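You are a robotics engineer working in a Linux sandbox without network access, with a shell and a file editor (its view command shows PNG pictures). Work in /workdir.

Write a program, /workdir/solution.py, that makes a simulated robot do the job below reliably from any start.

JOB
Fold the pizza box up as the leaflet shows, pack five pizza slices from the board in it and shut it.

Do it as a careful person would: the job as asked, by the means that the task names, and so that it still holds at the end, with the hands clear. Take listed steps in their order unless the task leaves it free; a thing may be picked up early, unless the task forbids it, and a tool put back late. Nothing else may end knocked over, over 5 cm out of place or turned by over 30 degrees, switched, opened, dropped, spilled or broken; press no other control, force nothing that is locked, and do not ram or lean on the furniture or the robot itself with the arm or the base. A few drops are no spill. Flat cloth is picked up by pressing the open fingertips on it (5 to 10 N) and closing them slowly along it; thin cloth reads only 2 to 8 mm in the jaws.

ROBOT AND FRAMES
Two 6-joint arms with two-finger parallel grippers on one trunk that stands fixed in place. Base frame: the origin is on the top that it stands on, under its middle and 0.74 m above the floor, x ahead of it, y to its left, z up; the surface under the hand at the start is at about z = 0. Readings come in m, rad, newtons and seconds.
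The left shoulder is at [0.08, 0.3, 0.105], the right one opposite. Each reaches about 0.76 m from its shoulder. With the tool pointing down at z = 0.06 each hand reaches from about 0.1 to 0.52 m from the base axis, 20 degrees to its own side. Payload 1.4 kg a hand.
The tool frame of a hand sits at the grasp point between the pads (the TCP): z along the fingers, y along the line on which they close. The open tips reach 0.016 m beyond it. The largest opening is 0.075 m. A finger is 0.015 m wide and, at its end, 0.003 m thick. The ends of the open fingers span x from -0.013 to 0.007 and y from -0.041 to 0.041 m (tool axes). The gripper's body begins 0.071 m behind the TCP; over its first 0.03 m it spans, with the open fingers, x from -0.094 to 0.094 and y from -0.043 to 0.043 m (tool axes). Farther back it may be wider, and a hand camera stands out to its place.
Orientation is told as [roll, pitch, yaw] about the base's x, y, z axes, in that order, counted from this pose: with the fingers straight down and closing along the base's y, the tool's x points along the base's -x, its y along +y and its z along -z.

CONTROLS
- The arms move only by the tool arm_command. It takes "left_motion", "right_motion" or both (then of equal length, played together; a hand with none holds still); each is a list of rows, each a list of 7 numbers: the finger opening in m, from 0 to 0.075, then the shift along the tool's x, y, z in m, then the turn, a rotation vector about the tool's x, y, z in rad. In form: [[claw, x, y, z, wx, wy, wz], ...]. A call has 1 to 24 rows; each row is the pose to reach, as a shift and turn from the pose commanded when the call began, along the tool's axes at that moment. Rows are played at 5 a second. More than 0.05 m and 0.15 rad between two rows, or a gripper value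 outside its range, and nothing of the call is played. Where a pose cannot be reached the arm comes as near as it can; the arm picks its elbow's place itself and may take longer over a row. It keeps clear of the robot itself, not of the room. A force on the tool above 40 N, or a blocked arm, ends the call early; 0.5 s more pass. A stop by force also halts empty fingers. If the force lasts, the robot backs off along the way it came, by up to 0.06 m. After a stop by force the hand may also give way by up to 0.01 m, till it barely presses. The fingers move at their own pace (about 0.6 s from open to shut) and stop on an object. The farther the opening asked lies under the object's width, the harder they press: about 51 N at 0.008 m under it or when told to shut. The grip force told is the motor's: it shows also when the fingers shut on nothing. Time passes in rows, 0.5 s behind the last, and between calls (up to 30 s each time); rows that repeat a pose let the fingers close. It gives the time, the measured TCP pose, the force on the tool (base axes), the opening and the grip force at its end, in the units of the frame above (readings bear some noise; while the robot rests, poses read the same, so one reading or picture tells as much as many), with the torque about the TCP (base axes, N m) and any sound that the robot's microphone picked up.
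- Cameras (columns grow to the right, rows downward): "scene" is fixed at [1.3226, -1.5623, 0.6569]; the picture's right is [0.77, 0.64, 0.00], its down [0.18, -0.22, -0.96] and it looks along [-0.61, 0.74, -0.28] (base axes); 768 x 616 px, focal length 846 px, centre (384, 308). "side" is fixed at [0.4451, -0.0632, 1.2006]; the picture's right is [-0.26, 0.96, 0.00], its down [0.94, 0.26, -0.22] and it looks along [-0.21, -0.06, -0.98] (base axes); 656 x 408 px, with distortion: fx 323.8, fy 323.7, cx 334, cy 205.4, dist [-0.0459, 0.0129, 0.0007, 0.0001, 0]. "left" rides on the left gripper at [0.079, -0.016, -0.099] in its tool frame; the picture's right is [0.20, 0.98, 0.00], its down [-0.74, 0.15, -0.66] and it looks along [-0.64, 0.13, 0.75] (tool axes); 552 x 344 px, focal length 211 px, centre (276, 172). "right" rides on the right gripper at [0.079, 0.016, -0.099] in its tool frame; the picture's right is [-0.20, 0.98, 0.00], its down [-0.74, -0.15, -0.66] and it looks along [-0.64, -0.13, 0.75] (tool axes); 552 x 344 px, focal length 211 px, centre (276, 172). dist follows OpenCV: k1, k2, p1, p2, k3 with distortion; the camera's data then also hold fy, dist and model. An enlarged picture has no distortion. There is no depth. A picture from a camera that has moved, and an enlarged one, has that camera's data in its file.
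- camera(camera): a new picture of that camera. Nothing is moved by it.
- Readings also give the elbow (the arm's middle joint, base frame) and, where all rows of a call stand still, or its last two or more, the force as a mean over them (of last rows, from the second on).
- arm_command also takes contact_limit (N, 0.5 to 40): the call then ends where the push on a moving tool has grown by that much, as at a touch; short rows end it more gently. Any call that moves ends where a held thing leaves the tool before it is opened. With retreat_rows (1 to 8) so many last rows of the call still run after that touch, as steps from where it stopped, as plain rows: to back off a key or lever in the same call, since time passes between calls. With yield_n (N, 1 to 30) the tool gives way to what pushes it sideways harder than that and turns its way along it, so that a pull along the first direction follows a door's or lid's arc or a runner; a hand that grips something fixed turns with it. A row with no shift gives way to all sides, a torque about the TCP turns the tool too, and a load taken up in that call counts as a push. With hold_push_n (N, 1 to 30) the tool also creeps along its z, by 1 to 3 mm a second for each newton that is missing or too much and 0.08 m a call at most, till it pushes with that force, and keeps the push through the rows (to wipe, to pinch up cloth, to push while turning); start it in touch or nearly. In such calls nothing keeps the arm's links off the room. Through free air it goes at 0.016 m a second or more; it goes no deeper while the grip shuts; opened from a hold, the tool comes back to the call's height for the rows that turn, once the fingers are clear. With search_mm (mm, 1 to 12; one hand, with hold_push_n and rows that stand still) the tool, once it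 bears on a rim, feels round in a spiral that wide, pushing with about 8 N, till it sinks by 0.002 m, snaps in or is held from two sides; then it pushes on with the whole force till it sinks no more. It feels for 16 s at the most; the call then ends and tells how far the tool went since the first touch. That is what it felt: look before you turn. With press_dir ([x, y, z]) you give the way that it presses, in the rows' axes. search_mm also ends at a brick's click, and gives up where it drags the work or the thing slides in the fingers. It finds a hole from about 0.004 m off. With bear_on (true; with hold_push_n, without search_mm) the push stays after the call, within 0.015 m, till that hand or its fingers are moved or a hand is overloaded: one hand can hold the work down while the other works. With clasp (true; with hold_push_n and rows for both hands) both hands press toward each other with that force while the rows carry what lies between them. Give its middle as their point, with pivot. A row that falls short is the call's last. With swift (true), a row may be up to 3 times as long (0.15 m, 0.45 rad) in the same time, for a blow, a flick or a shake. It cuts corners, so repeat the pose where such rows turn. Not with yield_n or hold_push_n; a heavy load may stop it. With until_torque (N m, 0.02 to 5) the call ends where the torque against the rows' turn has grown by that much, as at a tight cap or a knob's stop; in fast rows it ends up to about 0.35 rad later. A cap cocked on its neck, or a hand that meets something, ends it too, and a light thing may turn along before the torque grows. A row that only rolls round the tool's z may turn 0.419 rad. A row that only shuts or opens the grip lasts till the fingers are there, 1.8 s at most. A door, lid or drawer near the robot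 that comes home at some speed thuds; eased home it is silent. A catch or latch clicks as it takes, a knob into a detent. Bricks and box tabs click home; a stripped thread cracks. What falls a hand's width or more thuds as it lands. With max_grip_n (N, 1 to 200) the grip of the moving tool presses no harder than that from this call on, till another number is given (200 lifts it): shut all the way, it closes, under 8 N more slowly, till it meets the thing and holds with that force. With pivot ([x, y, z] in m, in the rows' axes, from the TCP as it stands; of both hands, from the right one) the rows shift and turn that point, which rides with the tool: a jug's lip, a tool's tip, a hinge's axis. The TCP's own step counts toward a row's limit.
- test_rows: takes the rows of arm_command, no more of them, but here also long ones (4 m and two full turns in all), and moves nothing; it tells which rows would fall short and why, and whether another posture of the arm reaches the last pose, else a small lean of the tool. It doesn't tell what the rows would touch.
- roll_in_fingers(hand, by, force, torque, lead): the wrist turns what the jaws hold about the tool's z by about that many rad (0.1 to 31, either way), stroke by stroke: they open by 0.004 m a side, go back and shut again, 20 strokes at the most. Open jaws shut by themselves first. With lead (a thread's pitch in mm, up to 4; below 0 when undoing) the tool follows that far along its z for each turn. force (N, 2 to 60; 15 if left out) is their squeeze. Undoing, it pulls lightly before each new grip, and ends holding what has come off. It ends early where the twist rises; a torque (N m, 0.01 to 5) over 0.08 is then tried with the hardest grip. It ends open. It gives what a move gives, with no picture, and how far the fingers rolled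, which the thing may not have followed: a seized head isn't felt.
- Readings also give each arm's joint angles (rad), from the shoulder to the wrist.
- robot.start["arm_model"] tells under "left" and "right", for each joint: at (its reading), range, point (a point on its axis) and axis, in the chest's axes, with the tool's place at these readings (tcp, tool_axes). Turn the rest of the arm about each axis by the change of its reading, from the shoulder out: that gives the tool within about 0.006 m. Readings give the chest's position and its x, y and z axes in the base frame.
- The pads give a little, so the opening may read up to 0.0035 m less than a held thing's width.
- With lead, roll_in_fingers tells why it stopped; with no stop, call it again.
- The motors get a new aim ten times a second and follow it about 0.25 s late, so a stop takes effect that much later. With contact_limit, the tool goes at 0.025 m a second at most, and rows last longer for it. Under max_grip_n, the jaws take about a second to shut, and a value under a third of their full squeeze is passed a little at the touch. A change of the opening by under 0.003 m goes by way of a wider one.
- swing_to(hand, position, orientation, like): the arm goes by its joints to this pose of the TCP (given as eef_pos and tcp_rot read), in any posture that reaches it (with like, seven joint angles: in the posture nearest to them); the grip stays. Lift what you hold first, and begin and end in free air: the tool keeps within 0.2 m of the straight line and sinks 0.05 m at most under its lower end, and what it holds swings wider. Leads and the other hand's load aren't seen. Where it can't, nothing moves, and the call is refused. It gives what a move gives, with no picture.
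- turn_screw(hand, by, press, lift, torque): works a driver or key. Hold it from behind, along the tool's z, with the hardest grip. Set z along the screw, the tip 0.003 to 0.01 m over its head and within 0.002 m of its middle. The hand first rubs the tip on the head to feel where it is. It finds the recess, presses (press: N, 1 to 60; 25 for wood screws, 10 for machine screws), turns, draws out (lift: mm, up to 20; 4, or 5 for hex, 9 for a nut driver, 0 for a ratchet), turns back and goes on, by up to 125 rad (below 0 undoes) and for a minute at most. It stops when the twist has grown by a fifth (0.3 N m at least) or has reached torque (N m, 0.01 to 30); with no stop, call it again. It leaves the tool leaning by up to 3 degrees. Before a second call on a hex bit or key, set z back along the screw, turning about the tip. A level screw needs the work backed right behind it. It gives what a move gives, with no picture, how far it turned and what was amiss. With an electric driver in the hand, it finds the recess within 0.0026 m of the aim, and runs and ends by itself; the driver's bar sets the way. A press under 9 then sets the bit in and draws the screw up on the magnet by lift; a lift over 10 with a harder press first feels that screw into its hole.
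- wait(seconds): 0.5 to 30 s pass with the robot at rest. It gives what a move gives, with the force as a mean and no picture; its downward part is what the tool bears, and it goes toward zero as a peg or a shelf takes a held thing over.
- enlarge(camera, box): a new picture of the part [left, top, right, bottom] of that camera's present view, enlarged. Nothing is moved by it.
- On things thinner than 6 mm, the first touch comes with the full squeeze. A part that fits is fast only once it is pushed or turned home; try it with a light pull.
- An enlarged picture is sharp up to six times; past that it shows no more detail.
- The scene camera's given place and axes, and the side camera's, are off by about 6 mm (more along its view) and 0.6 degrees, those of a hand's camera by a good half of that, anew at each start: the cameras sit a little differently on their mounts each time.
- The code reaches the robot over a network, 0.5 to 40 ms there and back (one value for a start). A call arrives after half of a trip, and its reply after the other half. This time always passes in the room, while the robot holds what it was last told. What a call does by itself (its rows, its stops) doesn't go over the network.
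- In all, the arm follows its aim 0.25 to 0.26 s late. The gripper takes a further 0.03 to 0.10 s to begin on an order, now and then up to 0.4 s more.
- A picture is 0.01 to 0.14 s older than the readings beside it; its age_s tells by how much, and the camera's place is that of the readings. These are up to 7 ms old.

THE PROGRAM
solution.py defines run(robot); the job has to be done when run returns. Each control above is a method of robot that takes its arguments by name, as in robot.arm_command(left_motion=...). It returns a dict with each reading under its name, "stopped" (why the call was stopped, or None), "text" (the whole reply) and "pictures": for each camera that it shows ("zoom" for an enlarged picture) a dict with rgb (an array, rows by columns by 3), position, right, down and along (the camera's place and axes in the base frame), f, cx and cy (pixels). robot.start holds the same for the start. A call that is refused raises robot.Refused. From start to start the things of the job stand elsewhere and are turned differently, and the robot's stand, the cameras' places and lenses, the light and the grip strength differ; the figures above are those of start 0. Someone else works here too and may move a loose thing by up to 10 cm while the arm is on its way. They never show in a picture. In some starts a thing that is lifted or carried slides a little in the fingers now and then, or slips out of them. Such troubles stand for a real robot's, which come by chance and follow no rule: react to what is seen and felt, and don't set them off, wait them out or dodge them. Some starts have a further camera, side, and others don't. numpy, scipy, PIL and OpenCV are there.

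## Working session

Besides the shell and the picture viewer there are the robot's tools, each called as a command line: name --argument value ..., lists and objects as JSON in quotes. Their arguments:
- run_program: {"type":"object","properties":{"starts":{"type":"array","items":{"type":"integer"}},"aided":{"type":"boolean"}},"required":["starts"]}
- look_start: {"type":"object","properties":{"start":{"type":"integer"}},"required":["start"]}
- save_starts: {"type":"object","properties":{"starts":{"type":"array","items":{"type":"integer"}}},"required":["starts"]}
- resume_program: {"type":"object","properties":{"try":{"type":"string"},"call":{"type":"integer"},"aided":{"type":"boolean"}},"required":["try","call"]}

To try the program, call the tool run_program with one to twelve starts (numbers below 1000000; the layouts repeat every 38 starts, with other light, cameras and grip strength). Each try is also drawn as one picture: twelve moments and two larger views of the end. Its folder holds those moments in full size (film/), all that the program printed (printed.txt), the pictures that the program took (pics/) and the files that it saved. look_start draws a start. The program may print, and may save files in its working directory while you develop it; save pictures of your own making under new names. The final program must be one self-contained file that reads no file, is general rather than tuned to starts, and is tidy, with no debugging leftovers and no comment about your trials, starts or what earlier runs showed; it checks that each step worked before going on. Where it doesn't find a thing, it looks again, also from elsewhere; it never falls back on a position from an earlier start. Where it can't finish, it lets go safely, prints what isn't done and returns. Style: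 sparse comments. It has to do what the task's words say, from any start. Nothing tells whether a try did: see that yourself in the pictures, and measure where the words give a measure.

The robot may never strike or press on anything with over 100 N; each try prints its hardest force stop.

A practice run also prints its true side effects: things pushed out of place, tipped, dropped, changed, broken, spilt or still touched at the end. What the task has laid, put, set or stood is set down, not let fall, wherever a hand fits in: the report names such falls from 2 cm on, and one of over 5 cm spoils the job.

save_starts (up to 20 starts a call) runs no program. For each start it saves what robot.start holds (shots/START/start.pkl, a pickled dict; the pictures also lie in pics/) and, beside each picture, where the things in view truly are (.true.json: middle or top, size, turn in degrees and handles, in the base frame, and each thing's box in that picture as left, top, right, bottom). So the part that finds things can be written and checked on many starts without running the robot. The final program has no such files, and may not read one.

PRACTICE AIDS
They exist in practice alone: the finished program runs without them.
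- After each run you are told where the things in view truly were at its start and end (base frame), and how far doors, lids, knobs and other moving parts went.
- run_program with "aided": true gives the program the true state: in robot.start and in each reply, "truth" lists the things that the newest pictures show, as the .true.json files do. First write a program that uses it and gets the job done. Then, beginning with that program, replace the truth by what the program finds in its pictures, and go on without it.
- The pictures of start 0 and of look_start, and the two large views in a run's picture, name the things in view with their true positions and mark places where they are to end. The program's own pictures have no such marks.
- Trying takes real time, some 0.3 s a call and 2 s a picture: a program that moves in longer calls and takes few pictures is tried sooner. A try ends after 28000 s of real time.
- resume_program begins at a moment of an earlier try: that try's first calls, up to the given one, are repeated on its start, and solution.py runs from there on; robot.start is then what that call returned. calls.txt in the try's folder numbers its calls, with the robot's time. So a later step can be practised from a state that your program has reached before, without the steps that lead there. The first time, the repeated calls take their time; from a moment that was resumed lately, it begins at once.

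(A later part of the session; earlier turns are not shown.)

```bash
cd /workdir; cat src/plan.py src/space.py
```

```text
CELL = 0.015
PRESSES = [(turn(Y, -rad(lean)) @ turn(X, rad(side)) @ turn(Z, rad(roll)) @ DOWN, math.hypot(lean, side) / 60 + abs(roll) / 500)
           for lean, side in ((0, 0), (12, 0), (24, 0), (34, 0), (0, 25), (0, -25), (20, 25), (20, -25)) for roll in (0, 50, -50, 95, -95)]
AROUND = np.stack(np.meshgrid(*[np.arange(-0.9, 0.9, CELL)] * 2, indexing='ij'), -1)


def lookup(raster, corner, cell, xy):
    i = np.clip(np.round((xy - corner) / cell).astype(int), 0, np.array(raster.shape) - 1)
    return raster[i[..., 0], i[..., 1]]


def stand_map(chain, paths):
    """For each place of an arm's foot in the box's frame: how far it is inside the region whence one of the paths is in reach."""
    feet = AROUND.reshape(-1, 2)
    good = np.zeros(len(feet), bool)
    for Ts in paths:
        left = np.nonzero(~good & (np.linalg.norm(feet - Ts[0, :2, 3], axis=1) < 0.7))[0]
        for T in Ts[np.unique(np.linspace(0, len(Ts) - 1, 12).astype(int))]:
            d = T[:2, 3] - feet[left]
            ahead = np.zeros((len(left), 4, 4))
            c, s = (d / (np.linalg.norm(d, axis=1, keepdims=True) + 1e-9)).T[..., None]
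            ahead[:, 0], ahead[:, 1], ahead[:, 2] = c * T[0] + s * T[1], c * T[1] - s * T[0], T[2]
            ahead[:, :2, 3] = chain.base + np.outer(np.linalg.norm(d, axis=1), (1, 0))
            left = left[chain.joints(ahead)[1] > 0.1]
        good[left] = True
    good = good.reshape(AROUND.shape[:2])
    return (ndimage.distance_transform_edt(good) - 0.5) * CELL


class Job:
    """One step of the work: the ways to do it, the panels that the hand is meant to touch, and how the box is held."""

    def __init__(self, name, rank, angles, after, make, busy=(), hold=None):
        self.name, self.rank, self.angles, self.after = name, rank, dict(angles), after
        self.make, self.busy, self.hold = make, busy, hold
        self.folds = {n: rad(a) for n, a in angles.items()}

    def ways(self):
        card = Space(card_slabs(np.eye(4), self.folds, [*self.busy, *lying(self.folds)]))
        ways = []
        for way in self.make():
            free = card.clearance(hand_balls(way.Ts, way.spans)).min()
            way.cost += 100 * max(0, 0.008 - free)
            if free > -0.002:
                ways.append(way)
        return ways


def wall_grips(angles, leans=(0,)):
    """Pinches from above on the walls that stand: pose at rest, pose upright, and cost."""
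    out = []
    for name, places in (('side+', PLACES['side']), ('side-', PLACES['side']), ('front', (0, -0.07, 0.07))):
        if angles[name] > (85 if name == 'front' else 40):
            along = PANELS[name]['axis']
            across = np.cross(Z, along)
            for s, flip, lean in itertools.product(places, (1, -1), leans):
                foot = PANELS[name]['point'] + s * np.abs(along) - 0.003 * across * (name == 'front')
                R = turn(across, rad(lean)) @ axes(-Z, flip * across)
                tips = [foot + turn(along, rad(a)) @ across * 0.027 for a in (angles[name], 90)]
                out.append((*[tip_pose(tip, R) for tip in tips], abs(lean) / 40 + abs(s)))
    return out


class Hands(Rig):
    """Chooses hands and postures for the jobs, and keeps the arms clear of things and of each other."""

    def __init__(self, robot):
        super().__init__(robot)
        self.site = None
        self.holding = None
        self.maps = {}

    def space(self, hand):
        w = self.world
        return Space([TABLE_SLAB] + card_slabs(w.box(), w.folds()) + self.site.slabs(), np.vstack([POST_BALLS, self.balls(other(hand))]))

    def travel(self, hand, step, load=None):
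        chain = self.world.chain[hand]
        if not self.synced[hand]:
            self.swing(hand, self.aim[hand].T)
        jaw = max(step.span, self.width(hand))
        route = free_path(chain, self.space(hand), self.posture(hand), self.posture(hand, step.T), jaw, load)
        if route is None:
            raise Snag('no free path')
        steps = [Step(T, step.jaw) for T in chain.forward(joint_path(route, 0.13))[1:]]
        self.move(hand, *steps, pace=0.045, **({} if load is not None else {'max_grip_n': 200}))

    def sweep(self, hand, way, box):
        """The balls of the arm along this way and the room that it has, if it is in reach and clear of things."""
        q, room = self.world.reach(hand, box @ way.Ts)
        if room.min() > 0.05 and (self.site.support(apply(box, way.ground)) > 0.008).all():
            balls = arm_balls(self.world.chain[hand], q, way.spans)
            if Space(self.site.slabs(), POST_BALLS).clearance(balls).min() > 0.003:
                return balls, room.min()

    def holds(self, hand, job, box):
        """The poses in which this hand could hold the box: approach, hold and cost."""
        if job.hold == 'wall':
            return [(box @ rest, box @ up, cost) for rest, up, cost in wall_grips(job.angles, (0, 20, -20, 35, -35))]
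        out = []
        for spot in job.hold:
            p = apply(box, (*spot, THICK))
            d = p[:2] - self.world.chain[hand].base
            if self.site.support(p) > 0.015 and np.linalg.norm(d) < 0.62:
                facing = turn(Z, math.atan2(d[1], d[0]))
                for R, cost in PRESSES:
                    T = tip_pose(p, facing @ R)
                    out.append((T, T, cost + 0.3 * (abs(spot[0]) > 0.079)))
        return out

    def find_hold(self, hand, job, box, avoid):
        """The best hold for this hand that keeps out of the other one's way: cost, approach and hold."""
        avoid = Space(balls=avoid)
        if self.holding == hand and job.hold != 'wall' and box is self.here and avoid.clearance(self.balls(hand)).min() > 0.015:
            spot = apply(inv(box) @ self.aim[hand].T, (0, 0, TIP))[:2]
            if np.linalg.norm(np.array(job.hold) - spot, axis=1).min() < 0.02:
                return -0.5, None, None
        holds = self.holds(hand, job, box)
        if not holds:
            return None
        near, Ts, cost = (np.array(a) for a in zip(*holds))
        q, room = self.world.reach(hand, Ts)
        ok = np.nonzero((room > 0.1) & (self.world.reach(hand, pose(0.045 * Z) @ near)[1] > 0.03))[0]
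        if not len(ok):
            return None
        balls = arm_balls(self.world.chain[hand], q[ok], 0.0)
        free = Space(card_slabs(box, job.folds, lying(job.folds)) + self.site.slabs(), POST_BALLS).clearance(balls)
        free = free[:, FINGERS * (job.hold == 'wall'):].min(1)
        apart = avoid.clearance(balls).min(1)
        cost = cost[ok] + 40 * np.maximum(0, 0.02 - free) + 30 * np.maximum(0, 0.035 - apart) + 100 * (np.minimum(free, apart) < 0.005)
        i = np.argmin(cost)
        return (cost[i], near[ok[i]], Ts[ok[i]]) if cost[i] < 50 else None

    def choose(self, jobs, box=None):
        """The best job, hand, way and hold with the box at this place, or None."""
        self.here = self.world.box()
        box = self.here if box is None else box
        options = [(way.cost + 4 * max(0, 0.25 - found[1]) + 0.3 * (hand == self.holding), job, hand, way, found[0])
                   for job in jobs for way in job.ways for hand in HANDS for found in [self.sweep(hand, way, box)] if found]
        best = None
        for cost, job, hand, way, balls in sorted(options, key=lambda o: o[0])[:14]:
            if best and cost - 0.5 > best[0]:
                break
            busy = np.vstack([balls[:way.held].reshape(-1, 4), carried(box, way.sweep)])
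            hold = self.find_hold(other(hand), job, box, busy) if job.hold else (0, None, None)
            if hold and (not best or cost + hold[0] < best[0]):
                best = (cost + hold[0], job, hand, way, balls, hold[1:])
        return best and best[1:]

    def let_go(self):
        if self.holding:
            hand, self.holding = self.holding, None
            T, jaw = self.aim[hand].T, 0.0 if self.aim[hand].wrench.any() else 0.035
            self.move(hand, Step(T, jaw), Step(T, jaw), Step(shifted(T, 0.045 * Z), jaw))

    def make_room(self, hand, balls):
        """Takes this hand out of the way of the balls, if it is in it."""
        avoid, chain = Space(balls=balls), self.world.chain[hand]
        if avoid.clearance(self.balls(hand)).min() > 0.03:
            return
        outward = 1 if hand == 'left' else -1
        Ts = np.array([pose(np.r_[chain.base, 0.135] + r * turn(Z, a)[:, 0], turn(Z, a) @ DOWN)
                       for a in outward * np.radians([-40, -20, 0, 20, 40, 60]) for r in (0.2, 0.28, 0.35)])
        q = chain.joints(Ts)[0]
        parked = arm_balls(chain, q, 0.03)
        free = np.minimum(avoid.clearance(parked), self.space(hand).clearance(parked) + 0.02).min(1)
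        best = np.argmax(np.minimum(free, 0.06) - 0.005 * np.abs(q - self.posture(hand)).sum(1))
        self.travel(hand, Step(Ts[best], self.aim[hand].jaw))

    def take_hold(self, hand, near, T, pinch):
        jaw = 0.045 if pinch else 0.0
        above = Step(shifted(near, 0.04 * Z), jaw)
        self.make_room(other(hand), arm_balls(self.world.chain[hand], self.world.reach(hand, [above.T, T])[0], jaw))
        self.travel(hand, above)
        self.holding = hand
        if pinch:
            self.move(hand, Step(near, jaw), Step(T, 0), rest=3, max_grip_n=40)
        else:
            self.feel(hand, Step(T, 0), (0, 0, TIP), THICK, 11)

    def perform(self, job, hand, way, balls, hold):
        if not job.hold or hold[0] is not None:
            self.let_go()
            if job.hold:
                self.take_hold(other(hand), *hold, job.hold == 'wall')
            else:
                self.make_room(other(hand), balls)
        box = self.world.box()
        self.travel(hand, way.steps[0].placed(box))
        for move in way.moves[1:]:
            if move.alone:
                self.let_go()
                self.make_room(other(hand), np.vstack([balls.reshape(-1, 4), carried(box, lid_sweep(180))]))
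            self.play(hand, move, box)
            for name, angle in move.leaves.items():
                self.world.assume(self.world.index(name), rad(angle), 0.1)

    def play(self, hand, move, box):
        steps = [s.placed(box) for s in move.steps]
        if move.feel is None:
            self.move(hand, *steps, **move.options)
        else:
            height = apply(steps[0].T, move.feel)[2]
            box[2, 3] += self.feel(hand, steps[0], move.feel, THICK if height > 0.002 else 0.0)

    def margins(self, key, paths, places):
        """For each hand, how far the box could be off from each place (x, y, heading) with one of the paths in reach."""
        if key not in self.maps:
            self.maps[key] = stand_map(self.world.chain['left'], paths())
        return np.array([lookup(self.maps[key], AROUND[0, 0], CELL, seen_from(places, self.world.chain[h].base)) for h in HANDS])

    def job_margin(self, job, places):
        work = self.margins(job.name, lambda: [way.Ts for way in job.ways], places)
        if job.hold == 'wall':
            work = np.minimum(work, self.margins('wall', lambda: [T[None] for _, T, _ in wall_grips(job.angles, (0, 20, -20))], places)[::-1])
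        elif job.hold:
            d = np.array([np.linalg.norm(seen_from(places, self.world.chain[h].base)[:, None] - job.hold, axis=2) for h in HANDS])
            work = np.minimum(work, np.minimum(0.55 - d, d - 0.17).max(2)[::-1])
        ground = job.ways[0].ground[:, :2] if job.ways else []
        return np.min([work.max(0)] + [self.site.support(spread(places, p)) for p in ground], 0)

    def footing(self, places, folds):
        """How clear of other things and of the table's edge the box is at each place."""
        points = np.vstack([apply(T, np.insert(MARK_XY[MARK_PANEL == i][::4], 2, 0, 1)) for i, T in enumerate(panel_frames(folds).values())])
        free = self.site.support(places[:, :2]) - 0.07
        for p in points[np.argsort(-np.linalg.norm(points[:, :2], axis=1))]:
            rows = np.nonzero(free > -0.03)[0]
            free[rows] = np.minimum(free[rows], self.site.room(spread(places[rows], p[:2]), p[2]))
        return free

    def relocate(self, jobs, ready):
        """Drags the box by one of its walls to where the most of the coming jobs can be done."""
        w = self.world
        x, y, heading = w.x[:3]
        grid = np.stack(np.meshgrid(x + 0.02 * np.arange(-int((x - 0.08) / 0.02), (0.6 - x) / 0.02),
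                                    y + 0.02 * np.arange(-int((y + 0.6) / 0.02), (0.6 - y) / 0.02),
                                    heading + np.radians(np.arange(0, 360, 10)), indexing='ij'), -1)
        places = grid.reshape(-1, 3)
        origin = np.argmin(np.abs(places - w.x[:3]).sum(1))
        free = self.footing(places, w.folds())
        least = min(0.012, free[origin] - 0.004)
        nodes = np.nonzero(free >= least)[0]
        places, free, origin = places[nodes], free[nodes], np.searchsorted(nodes, origin)
        grips = [g for g in wall_grips(ready[0].angles) if g[2] < 0.01]
        if not grips:
            raise Snag('no wall to drag the box by')
        usable = np.vstack([self.margins(up.round(2).tobytes(), lambda: [np.array([up, shifted(up, 0.045 * Z)])], places)
                            for _, up, _ in grips]) > 0
        effort, before = csgraph.dijkstra(drag_graph(grid.shape[:3], nodes, free, usable), directed=False, indices=origin, return_predecessors=True)
        margin = np.array([self.job_margin(job, places) for job in jobs])
        score, chain = np.zeros(len(places)), np.ones(len(places), bool)
        for rank in sorted({job.rank for job in jobs}):
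            group = margin[[job.rank == rank for job in jobs]]
            score += chain * ((group > 0.012) * (1 + 10 * np.minimum(group, 0.045))).sum(0)
            chain &= (group > 0.012).all(0)
        first = margin[[job in ready for job in jobs]].max(0)
        score += 30 * np.minimum(first, 0.03) + 25 * np.minimum(free, 0.04) - effort[:len(places)] / 25
        score[first <= 0] = -np.inf
        score[origin] = -np.inf
        for _ in range(30):
            goal = np.argmax(score)
            if score[goal] == -np.inf:
                break
            if self.choose(ready, flat_pose(*places[goal])):
                route = [goal]
                while route[-1] != origin:
                    route.append(before[route[-1]])
                layer, index = np.divmod(route[::-1], len(places))
                end = 1 + np.argmax(layer[1:] != layer[1])
                grip, hand = divmod(layer[1] - 1, 2)
                return self.drag(HANDS[hand], grips[grip], places[index[1:end]], least)
            score[np.linalg.norm((places - places[goal]) * (1, 1, 0.15), axis=1) < 0.03] = -np.inf
        raise Snag('no place for the box')

    def drag(self, hand, grip, places, least):
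        near, up, _ = grip
        places = np.column_stack([places[:, :2], np.unwrap(places[:, 2])])

        def line(a, b):
            return np.linspace(a, b, 2 + int(np.linalg.norm((b - a) * (1, 1, 0.2)) / 0.02))

        route, i = [], 0
        while i < len(places) - 1:
            for j in range(len(places) - 1, i, -1):
                part = line(places[i], places[j])
                reach = self.world.reach(hand, [flat_pose(*p) @ up for p in part])[1]
                if reach.min() > 0.08 and self.footing(part, self.world.folds()).min() >= least:
                    break
            route, i = route + [flat_pose(*p) for p in part[1:]], j
        self.let_go()
        Ts = [box @ up for box in route]
        self.make_room(other(hand), arm_balls(self.world.chain[hand], self.world.reach(hand, Ts)[0], 0.0))
        box = self.world.box()
        self.take_hold(hand, box @ near, box @ up, True)
        self.move(hand, *[Step(T, 0) for T in Ts], pace=0.02, twist=0.1, rest=1)
        self.world.put_box(route[-1])
        self.let_go()
        return hand


def seen_from(places, point):
    d = (complex(*point) - (places[:, 0] + 1j * places[:, 1])) * np.exp(-1j * places[:, 2])
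    return np.column_stack([d.real, d.imag])


def spread(places, point):
    d = complex(*point) * np.exp(1j * places[:, 2])
    return places[:, :2] + np.column_stack([d.real, d.imag])


def drag_graph(shape, nodes, free, usable):
    """Layer 0 holds the places with the box let go; each further layer the places with one grip on it."""
    n = len(nodes)
    number = np.full(shape, -1)
    number.ravel()[nodes] = np.arange(n)
    number = np.pad(np.pad(number, ((1, 1), (1, 1), (0, 0)), constant_values=-1), ((0, 0), (0, 0), (1, 1)), 'wrap')
    at = np.array(np.unravel_index(nodes, shape)) + 1
    toll = 1 + 60 * np.maximum(0, 0.025 - free)
    edges = []
    for layer, ok in enumerate(usable, 1):
        a = np.nonzero(ok)[0]
        edges.append((a, layer * n + a, np.full(len(a), 6.0)))
        for step in list(itertools.product((-1, 0, 1), repeat=3))[:13]:
            b = number[tuple(at[:, a] + np.array(step)[:, None])]
            both = (b >= 0) & ok[b]
            edges.append((layer * n + a[both], layer * n + b[both], 0.25 * np.linalg.norm(step) * (toll[a[both]] + toll[b[both]])))
    a, b, cost = (np.concatenate(e) for e in zip(*edges))
    return sparse.csr_matrix((cost, (a, b)), shape=(n * (len(usable) + 1),) * 2)


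# The gripper as balls (x, y, z, radius in tool axes): one closed finger, and the body.
FINGER_BALLS = np.array([(x, y, z, r) for xs, y, z, r in [
    ((1,), 1.5, 12, 4), ((2, -12), 3, 2, 5), ((2, -11, -24), 4, -10, 5.5), ((0, -18, -37), 7, -24, 8), ((-3, -28, -55), 10, -38, 11),
    ((-5, -42, -80), 12, -50, 12)] for x in xs]) / 1000
BODY_BALLS = np.array([(x, y, -65, 12) for x in (-83, -57, -31, -4) for y in (-36, -12, 12, 36)]
                      + [(-53, 0, z, 44) for z in (-110, -150, -190)] + [(x, 0, -110, 27) for x in (10, 42, 74)]) / 1000
FINGERS = 2 * len(FINGER_BALLS)
HAND_BALLS = np.vstack([FINGER_BALLS, FINGER_BALLS * (1, -1, 1, 1), BODY_BALLS])
SPREAD = np.outer(np.sign(HAND_BALLS[:, 1]) * (np.arange(len(HAND_BALLS)) < FINGERS), (0, 0.5, 0, 0))


def carried(Ts, balls):
    centres = apply(Ts, balls[..., :3])
    return np.concatenate([centres, np.broadcast_to(balls[..., 3:], centres.shape[:-1] + (1,))], -1)


def string_of_balls(capsules, counts):
    return np.concatenate([np.concatenate([a + (b - a) * s, np.full(a.shape[:-1] + (1,), r)], -1)[..., None, :]
                           for (a, b, r), n in zip(capsules, counts) for s in np.linspace(0, 1, n)], -2)


def hand_balls(Ts, jaw):
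    return carried(Ts, HAND_BALLS + np.asarray(jaw)[..., None, None] * SPREAD)


def arm_balls(chain, qs, jaw):
    """Fingers, gripper body and arm, for a stack of postures."""
    return np.concatenate([hand_balls(chain.forward(qs), jaw), string_of_balls(arm_capsules(chain, qs)[2:], (6, 2, 5, 2, 2))], -2)


class Space:
    """Things to keep clear of: slabs (frame, low corner, high corner) and balls."""

    def __init__(self, slabs=(), balls=None):
        self.slabs = list(slabs)
        balls = np.zeros((0, 4)) if balls is None else balls.reshape(-1, 4)
        self.trees = [(r, spatial.cKDTree(balls[balls[:, 3] == r, :3])) for r in np.unique(balls[:, 3])]

    def clearance(self, balls):
        """The free distance around each ball."""
        centre = balls[..., :3]
        free = np.ones(centre.shape[:-1])
        for T, low, high in self.slabs:
            p = (centre - T[:3, 3]) @ T[:3, :3]
            free = np.minimum(free, np.linalg.norm(np.maximum(np.maximum(low - p, p - high), 0), axis=-1))
        for r, tree in self.trees:
            free = np.minimum(free, tree.query(centre, distance_upper_bound=r + 0.12)[0] - r)
        return free - balls[..., 3]


TABLE_SLAB = (np.eye(4), vec(-2, -2, -1), vec(2, 2, 0))
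POST_BALLS = string_of_balls(POST, (2, 16))


def card_slabs(box, folds, without=()):
    return [(box @ T, vec(*PANELS[name]['outline'].min(0), 0), vec(*PANELS[name]['outline'].max(0), THICK))
            for name, T in panel_frames(folds).items() if name not in without]


def lying(folds):
    return [name for name, T in panel_frames(folds).items() if apply(T, np.insert(PANELS[name]['outline'], 2, 0, 1))[:, 2].max() < 0.008]


def joint_path(postures, step=0.07):
    out = [postures[0][None]]
    for a, b in zip(postures, postures[1:]):
        out.append(np.linspace(a, b, 1 + max(1, math.ceil(np.abs(b - a).max() / step)))[1:])
    return np.vstack(out)


def free_path(chain, space, qa, qb, jaw, load=None):
    """Postures that lead from qa to qb through free air, or None."""
    low, high = chain.range[:, 0] + 0.1, chain.range[:, 1] - 0.1

    def free(qs):
        balls = arm_balls(chain, qs, jaw)
        return space.clearance(balls if load is None else np.concatenate([balls, carried(chain.forward(qs), load)], -2))

    def room(qs):
        return chain.joints(chain.forward(qs))[1].min()

    def raised(q, by):
        up = chain.joints([shifted(chain.forward(q), by * Z)])[0][0]
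        return np.clip(np.r_[up[:5], q[5]], low, high)

    def routes():
        rng = np.random.default_rng(1)
        yield []
        for top in (0.08, 0.11, 0.15, 0.2, 0.26):
            yield [raised(q, max(0.0, top - chain.forward(q)[2, 3])) for q in (qa, qb)]
        for k in range(100):
            middle = np.clip((qa + qb) / 2 + rng.normal(size=6) * (0.2 + k / 100), low, high)
            yield [raised(qa, rng.uniform(0, 0.12)), raised(middle, rng.uniform(0, 0.2)), raised(qb, rng.uniform(0, 0.12))]

    ends, least = free(np.array([qa, qb])) - 0.003, min(0.07, room(np.array([qa, qb])) - 0.02)
    for margin in (0.015, 0.006):
        for route in routes():
            qs = joint_path([qa, *route, qb])
            gone = np.r_[0, np.cumsum(np.abs(np.diff(qs, axis=0)).max(1))][:, None]
            need = np.minimum(margin, np.minimum(ends[0] + margin * gone, ends[1] + margin * (gone[-1] - gone)))
            if room(qs) >= least and (free(qs) >= need).all():
                return [qa, *route, qb]
```

```bash
cd /workdir; cat src/dev.py src/dbg.py src/e18.py; cat build.sh brief.py rec.py
```

```text
import pickle, time
T0 = time.time()
LOG = open('log.txt', 'w')
np.set_printoptions(suppress=True, precision=1, linewidth=200)
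SHORT = {'front wall': 'front', 'wall top': 'rim', 'inner wall': 'inner', 'back wall': 'back', 'lid': 'lid', 'lid flap': 'flap',
         'left side': 'side-', 'right side': 'side+', 'left front ear': 'ear-', 'right front ear': 'ear+',
         'left back ear': 'heel-', 'right back ear': 'heel+', 'left lid wing': 'wing-', 'right lid wing': 'wing+'}
TRUTH = dict(folds={}, seen=set(), box=None, slices=[], board=None)
RECORD = []


def log(*a):
    print(*a, file=LOG, flush=True)


def note(reply):
    if not reply.get('truth'):
        return
    TRUTH['seen'] = set()
    TRUTH['slices'] = []
    for t in reply['truth']:
        n = t['name'].replace('pizza box ', '')
        if n in SHORT:
            TRUTH['folds'][SHORT[n]] = t['now']; TRUTH['seen'].add(SHORT[n])
        elif n == 'pizza box':
            TRUTH['box'] = t
        elif n == 'pizza slice':
            TRUTH['slices'].append(t)
        elif n == 'board':
            TRUTH['board'] = t


_call = Rig.call


COUNT = [0]
SAID = set()


def _logged(self, name, **args):
    r = _call(self, name, **args)
    COUNT[0] += 1
    note(r)
    if 'left_eef_pos' in r:
        RECORD.append(dict(name=name, args=args, reply={k: v for k, v in r.items() if k not in ('pictures', 'text')}))
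    if r.get('stopped'):
        log('   stopped:', r['stopped'][:110])
    for line in r['text'].split('\n'):
        if line.strip() and not line.startswith(('time', 'left_', 'right_', 'chest', 'truth', 'left joints allow', 'right joints allow')) and name not in ('camera', 'enlarge') and line[:40] not in SAID:
            log('   TEXT', line[:250])
            if 'short' not in line and 'sound' not in line and 'click' not in line:
                SAID.add(line[:40])
    return r


Rig.call = _logged


def true_box():
    b = TRUTH['box']
    return flat_pose(b['centre'][0], b['centre'][1], rad(b['yaw'] - 90))


def show(g, h, tag=''):
    b = TRUTH['box']
    T = g.tool(h); B = g.world.box()
    w = g.now[h + '_width']
    tips = [apply(inv(B) @ T, (0, s * w / 2, TIP)) * 1000 for s in (1, -1)]
    e = np.degrees(rotvec(T[:3, :3] @ g.aim[h].T[:3, :3].T))
    ang = ' '.join(f"{k}={v:.0f}" for k, v in sorted(TRUTH['folds'].items()) if abs(v - SHOWN.get(k, 0)) > 1.5)
    SHOWN.update({k: v for k, v in TRUTH['folds'].items() if abs(v - SHOWN.get(k, 0)) > 1.5})
    f = lambda a: ','.join(f'{x:.0f}' for x in a)
    box = f" box={f(vec(*b['centre']) * 1000)} {b['yaw'] - 90:.0f} t{b['tilt']}" if b else ''
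    log(f"{tag} {h[0]} tip={f((tips[0] + tips[1]) / 2)} w={w * 1000:.0f} e={f(e)} F={f(g.now[h + '_force'])} g={g.now[h + '_gripper_force']:.0f}" + (box if box != SHOWN.get('box') else '') + ' ' + ang)
    SHOWN['box'] = box


SHOWN = {}


def outward(g, h, p, lean=0, roll=0, side=0):
    d = p[:2] - g.world.chain[h].base
    return turn(Z, math.atan2(d[1], d[0])) @ turn(Y, -rad(lean)) @ turn(X, rad(side)) @ turn(Z, rad(roll)) @ DOWN


def calibrate0(g, h, spots):
    w = g.world
    for p, yaw, lean in spots:
        p = apply(w.box(), p)
        T = tip_pose(p, outward(g, h, p, lean[0], yaw, lean[1]))
        g.make_room(other(h), arm_balls(w.chain[h], g.posture(h, T), OPEN))
        g.travel(h, Step(T, OPEN)); g.move(h, g.aim[h], rest=1)
        v = g.view(h); s = w.fit([v])
        log('cal', h, round(s, 2), w.x[:3] * [1e3, 1e3, 57.3], w.x[w.part[h]][:3] * 1e3)


def true_site():
    b = TRUTH['board']
    return Site(flat_pose(0.11, -0.2, 0), vec(0.39, 0.65), flat_pose(*b['centre'][:2], rad(b['yaw'])),
                [pose(vec(*t['centre']) - 0.01 * Z, turn(Z, rad(t['yaw']))) for t in TRUTH['slices']])


def true_angles():
    return {n: TRUTH['folds'].get(n, 0.0) for n in FOLDS}


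VIEWS = []
_view = Rig.view


def _kept(self, camera, around=None, half=0.3):
    v = _view(self, camera, around, half)
    VIEWS.append(dict(camera=camera, rgb=v.rgb, f=v.f, centre=v.centre, told=v.told, call=COUNT[0], job=getattr(self, 'job_name', None),
                      reply={k: a for k, a in self.now.items() if k not in ('pictures', 'text')}, x=self.world.x.copy(), P=self.world.P.copy(),
                      truth=pickle.loads(pickle.dumps(TRUTH))))
    return v


Rig.view = _kept


def dump(g):
    pickle.dump(_plain(dict(views=VIEWS, record=RECORD, start=dict(g.robot.start))), open('rec.pkl', 'wb'))
    log(f'real {time.time() - T0:.0f} sim {g.now["time"]:.0f} cpu {time.process_time():.0f}')


def variant(tag, options):
    import os
    for i in range(99):
        try:
            os.close(os.open(f'/tmp/variant_{tag}_{i}', os.O_CREAT | os.O_EXCL))
            break
        except FileExistsError:
            pass
    OPT.update(options[i % len(options)])
    log('variant', i, OPT, os.getcwd())


def true_look(g, h):
    w = g.world
    g.move(h, g.aim[h])
    view = g.view(h)
    g.view('scene', w.box()[:3, 3] + 0.03 * Z, 0.3)
    b = true_box()
    if np.linalg.norm(b[:2, 3] + (0.003, 0.004) - w.x[:2]) > 0.012 or abs(wrap(yaw_of(b) - w.x[2])) > 0.07:
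        w.put_box(shifted(b, vec(0.003, 0.004, 0)))
    w.loosen(0.008, 0.04)
    for k, v in true_angles().items():
        w.assume(w.index(k), rad(v), 0.04 if abs(v) > 1 else 0)
    share = w.fit([view])
    b = TRUTH['box']
    log('   fit', round(share, 2), 'err', (w.x[:2] - b['centre'][:2]) * 1e3, round(deg(wrap(w.x[2] - rad(b['yaw'] - 90))), 1))


_play = Hands.play


def _shown(self, hand, move, box):
    _play(self, hand, move, box)
    show(self, hand, ' ')
    if SNAP and self.job_name[0] in SNAP:
        self.view('scene', box[:3, 3] + 0.04 * Z, 0.25)


Hands.play = _shown
_take = Hands.take_hold


def _taken(self, hand, *a):
    _take(self, hand, *a)
    show(self, hand, '  hold')


Hands.take_hold = _taken
SNAP = set()
SKIP = set()
TRIED = []


def work(g, until=None, most=40):
    h, snags = 'right', 0
    for _ in range(most):
        jobs = [j for j in coming_jobs(true_angles()) if j.name not in SKIP]
        if not jobs or jobs[0].name == until or (jobs[0].name[0] == 'shut' and true_angles()['inner'] < 60):
            return
        t = time.process_time()
        ready = ready_jobs(jobs)
        choice = g.choose(ready)
        try:
            if choice:
                job, h = choice[:2]
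                g.job_name = job.name
                TRIED.append(job.name)
                if TRIED.count(job.name) >= {'lock': 2, 'overfold': 3, 'lift': 2, 'shut': 2, 'raise': 2}.get(job.name[0], 4):
                    SKIP.add(job.name)
                log(f'# {job.name} {h} cost {choice[2].cost:.1f} call {COUNT[0]} t={g.now["time"]:.0f} cpu {time.process_time() - t:.1f}')
                g.perform(*choice)
            else:
                h = g.relocate(jobs, ready)
                log(f'# drag {h}', g.world.x[:3] * [1e3, 1e3, 57.3], f'cpu {time.process_time() - t:.1f}')
        except Snag as e:
            log('SNAG', e)
            snags += 1
            if snags > 3:
                return
            g.view('scene', g.world.box()[:3, 3] + 0.03 * Z, 0.25)
            for k in HANDS:
                T = g.tool(k)
                if T[2, 3] < 0.09:
                    jaw = min(OPEN, g.width(k) + 0.02)
                    g.rebase(k, jaw)
                    try:
                        g.move(k, Step(T, jaw), Step(T, jaw), Step(shifted(T, -0.04 * T[:3, 2] + 0.03 * Z), jaw))
                    except Snag as e:
                        log('SNAG2', e)
            g.holding = None
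        true_look(g, h)


def checkpoint(g, tag, extra=None):
    robot, g.robot = g.robot, None
    g.here = None
    g.now = dict(g.now)
    pickle.dump(_plain((g, dict(robot.start), TRUTH, COUNT[0], extra)), open(f'ck_{tag}.pkl', 'wb'))
    g.robot = robot
    log(f'== checkpoint {tag} at call {COUNT[0]} real {time.time() - T0:.0f}')


def _plain(o):
    if isinstance(o, dict):
        return {k: _plain(v) for k, v in o.items()}
    if isinstance(o, (list, tuple)):
        return (list if isinstance(o, list) else tuple)(_plain(v) for v in o)
    if type(o).__name__ in globals() and hasattr(o, '__dict__') and isinstance(globals()[type(o).__name__], type):
        return {'__class__': type(o).__name__, **_plain(o.__dict__)}
    return o


def _built(o):
    if isinstance(o, dict):
        d = {k: _built(v) for k, v in o.items() if k != '__class__'}
        if '__class__' in o:
            x = object.__new__(globals()[o['__class__']])
            x.__dict__.update(d)
            return x
        return d
    if isinstance(o, (list, tuple)):
        return type(o)(_built(v) for v in o)
    return o


def restore(robot, path):
    g, start, truth, COUNT[0], extra = _built(pickle.load(open('/workdir/runs/' + path, 'rb')))
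    TRUTH.update(truth)
    g.robot = robot
    g.world.chain = {h: Chain(start, h) for h in HANDS}
    return g if extra is None else (g, extra)




def draw(w, view, name):
    im = view.rgb.copy()
    if view.hidden is not None:
        im[..., 1] = np.where(view.hidden > 0, np.minimum(255, im[..., 1].astype(int) + 25), im[..., 1])
    m = w.marks(view)
    for p, c in zip(m['uv'], m['cut']):
        cv2.circle(im, (int(round(p[0] * 4)), int(round(p[1] * 4))), 4, (0, 0, 255) if c else (255, 0, 0), -1, shift=2)
    cv2.imwrite(name, im[..., ::-1])


def run(robot):
    note(robot.start)
    variant('e18b', [dict(push=6, slow=8, grip=12, flap=(66, 45, 1)), dict(push=0, slow=8, grip=12, flap=(55, 30, 1)),
                    dict(push=6, slow=8, grip=18, flap=(76, 56, 4)), dict(push=8, slow=0, grip=16, flap=(66, 45, 1)),
                    dict(push=10, slow=8, grip=14, flap=(55, 30, 1))])
    g = Hands(robot)
    w = g.world
    g.site = true_site()
    w.put_box(true_box())
    try:
        calibrate0(g, 'right', [((0.05, -0.1, 0.09), 0, (10, 0)), ((0.08, 0.0, 0.08), 80, (10, 0)), ((0.0, -0.1, 0.08), -80, (0, 20)),
                                ((0.1, 0.1, 0.08), 0, (25, 0))])
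        calibrate0(g, 'left', [((0.0, 0.1, 0.09), 0, (10, 0)), ((0.05, 0.08, 0.08), 80, (25, 0)), ((-0.05, 0.1, 0.08), -80, (10, 20)),
                               ((0.05, 0.0, 0.08), 0, (35, 0))])
        SNAP.update(['lock', 'shut', 'raise'])
        work(g, None, 45)
    finally:
        dump(g)
#!/bin/bash
cd /workdir; : > solution.py; for f in geom kin card body world space rig ops site plan jobs "$@"; do cat src/$f.py >> solution.py; done; python3 -m py_compile solution.py
import sys,re,glob
for d in sorted(glob.glob(f'/workdir/runs/{sys.argv[1]}_*')):
    L=open(d+'/log.txt').read().split('\n')
    print('==',d.split('_')[-1],L[0][:90] if L[0].startswith('variant') else '')
    out=[]; st={}; peak={}
    def flush():
        if out and peak: out[-1]+=' '+','.join(f'{k}{peak[k]}>{st[k]}' if peak[k]!=st[k] else f'{k}{st[k]}' for k in peak if abs(peak[k]-b0.get(k,0))>9 or abs(st[k]-b0.get(k,0))>5)
    b0={}
    for l in L:
        if l.startswith('#'):
            flush(); peak={}; b0=dict(st)
            m=re.match(r"# \('(\w+)', '?([\w+-]+)'?\) (\w)",l)
            out.append(f'{m[1]} {m[2]} {m[3]}:' if m else re.sub(r'\s+',' ',l[2:].split('cpu')[0]))
        elif l.startswith('SNAG') and out: out[-1]+=' SNAG('+(re.search(r'\d+ N',l) or re.search(r'(?<=SNAG).{0,26}',l))[0].strip()+')'
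        elif l.startswith('real'): out.append(l)
        elif ' tip=' in l:
            for k,v in re.findall(r' ([a-z]{3,5}[+-]?)=(-?\d+)(?= |$)',l):
                st[k]=int(v); peak[k]=max(peak.get(k,-99),int(v))
    print(' | '.join(out))
import sys,pickle,cv2,numpy as np
def load(run): return pickle.load(open(f'/workdir/runs/{run}/rec.pkl','rb'))
if __name__=='__main__':
    r=load(sys.argv[1]); a,b=int(sys.argv[2]),int(sys.argv[3]); cam=sys.argv[4] if len(sys.argv)>4 else 'scene'
    cols=int(sys.argv[5]) if len(sys.argv)>5 else 3
    W=1440//cols
    t=[]
    for v in r['views']:
        if a<=v['call']<=b and (cam=='all' or v['camera']==cam or (cam=='hand' and v['camera'] in('left','right'))):
            im=cv2.resize(v['rgb'],(W,int(W*0.75)),interpolation=cv2.INTER_AREA).copy(); cv2.putText(im,f"{v['call']} {v['job']}",(4,16),0,0.5,(255,255,0),1); t.append(im)
    while len(t)%cols: t.append(t[0]*0)
    cv2.imwrite('/workdir/pics/m.png',np.vstack([np.hstack(t[i:i+cols]) for i in range(0,len(t),cols)])[...,::-1])
```

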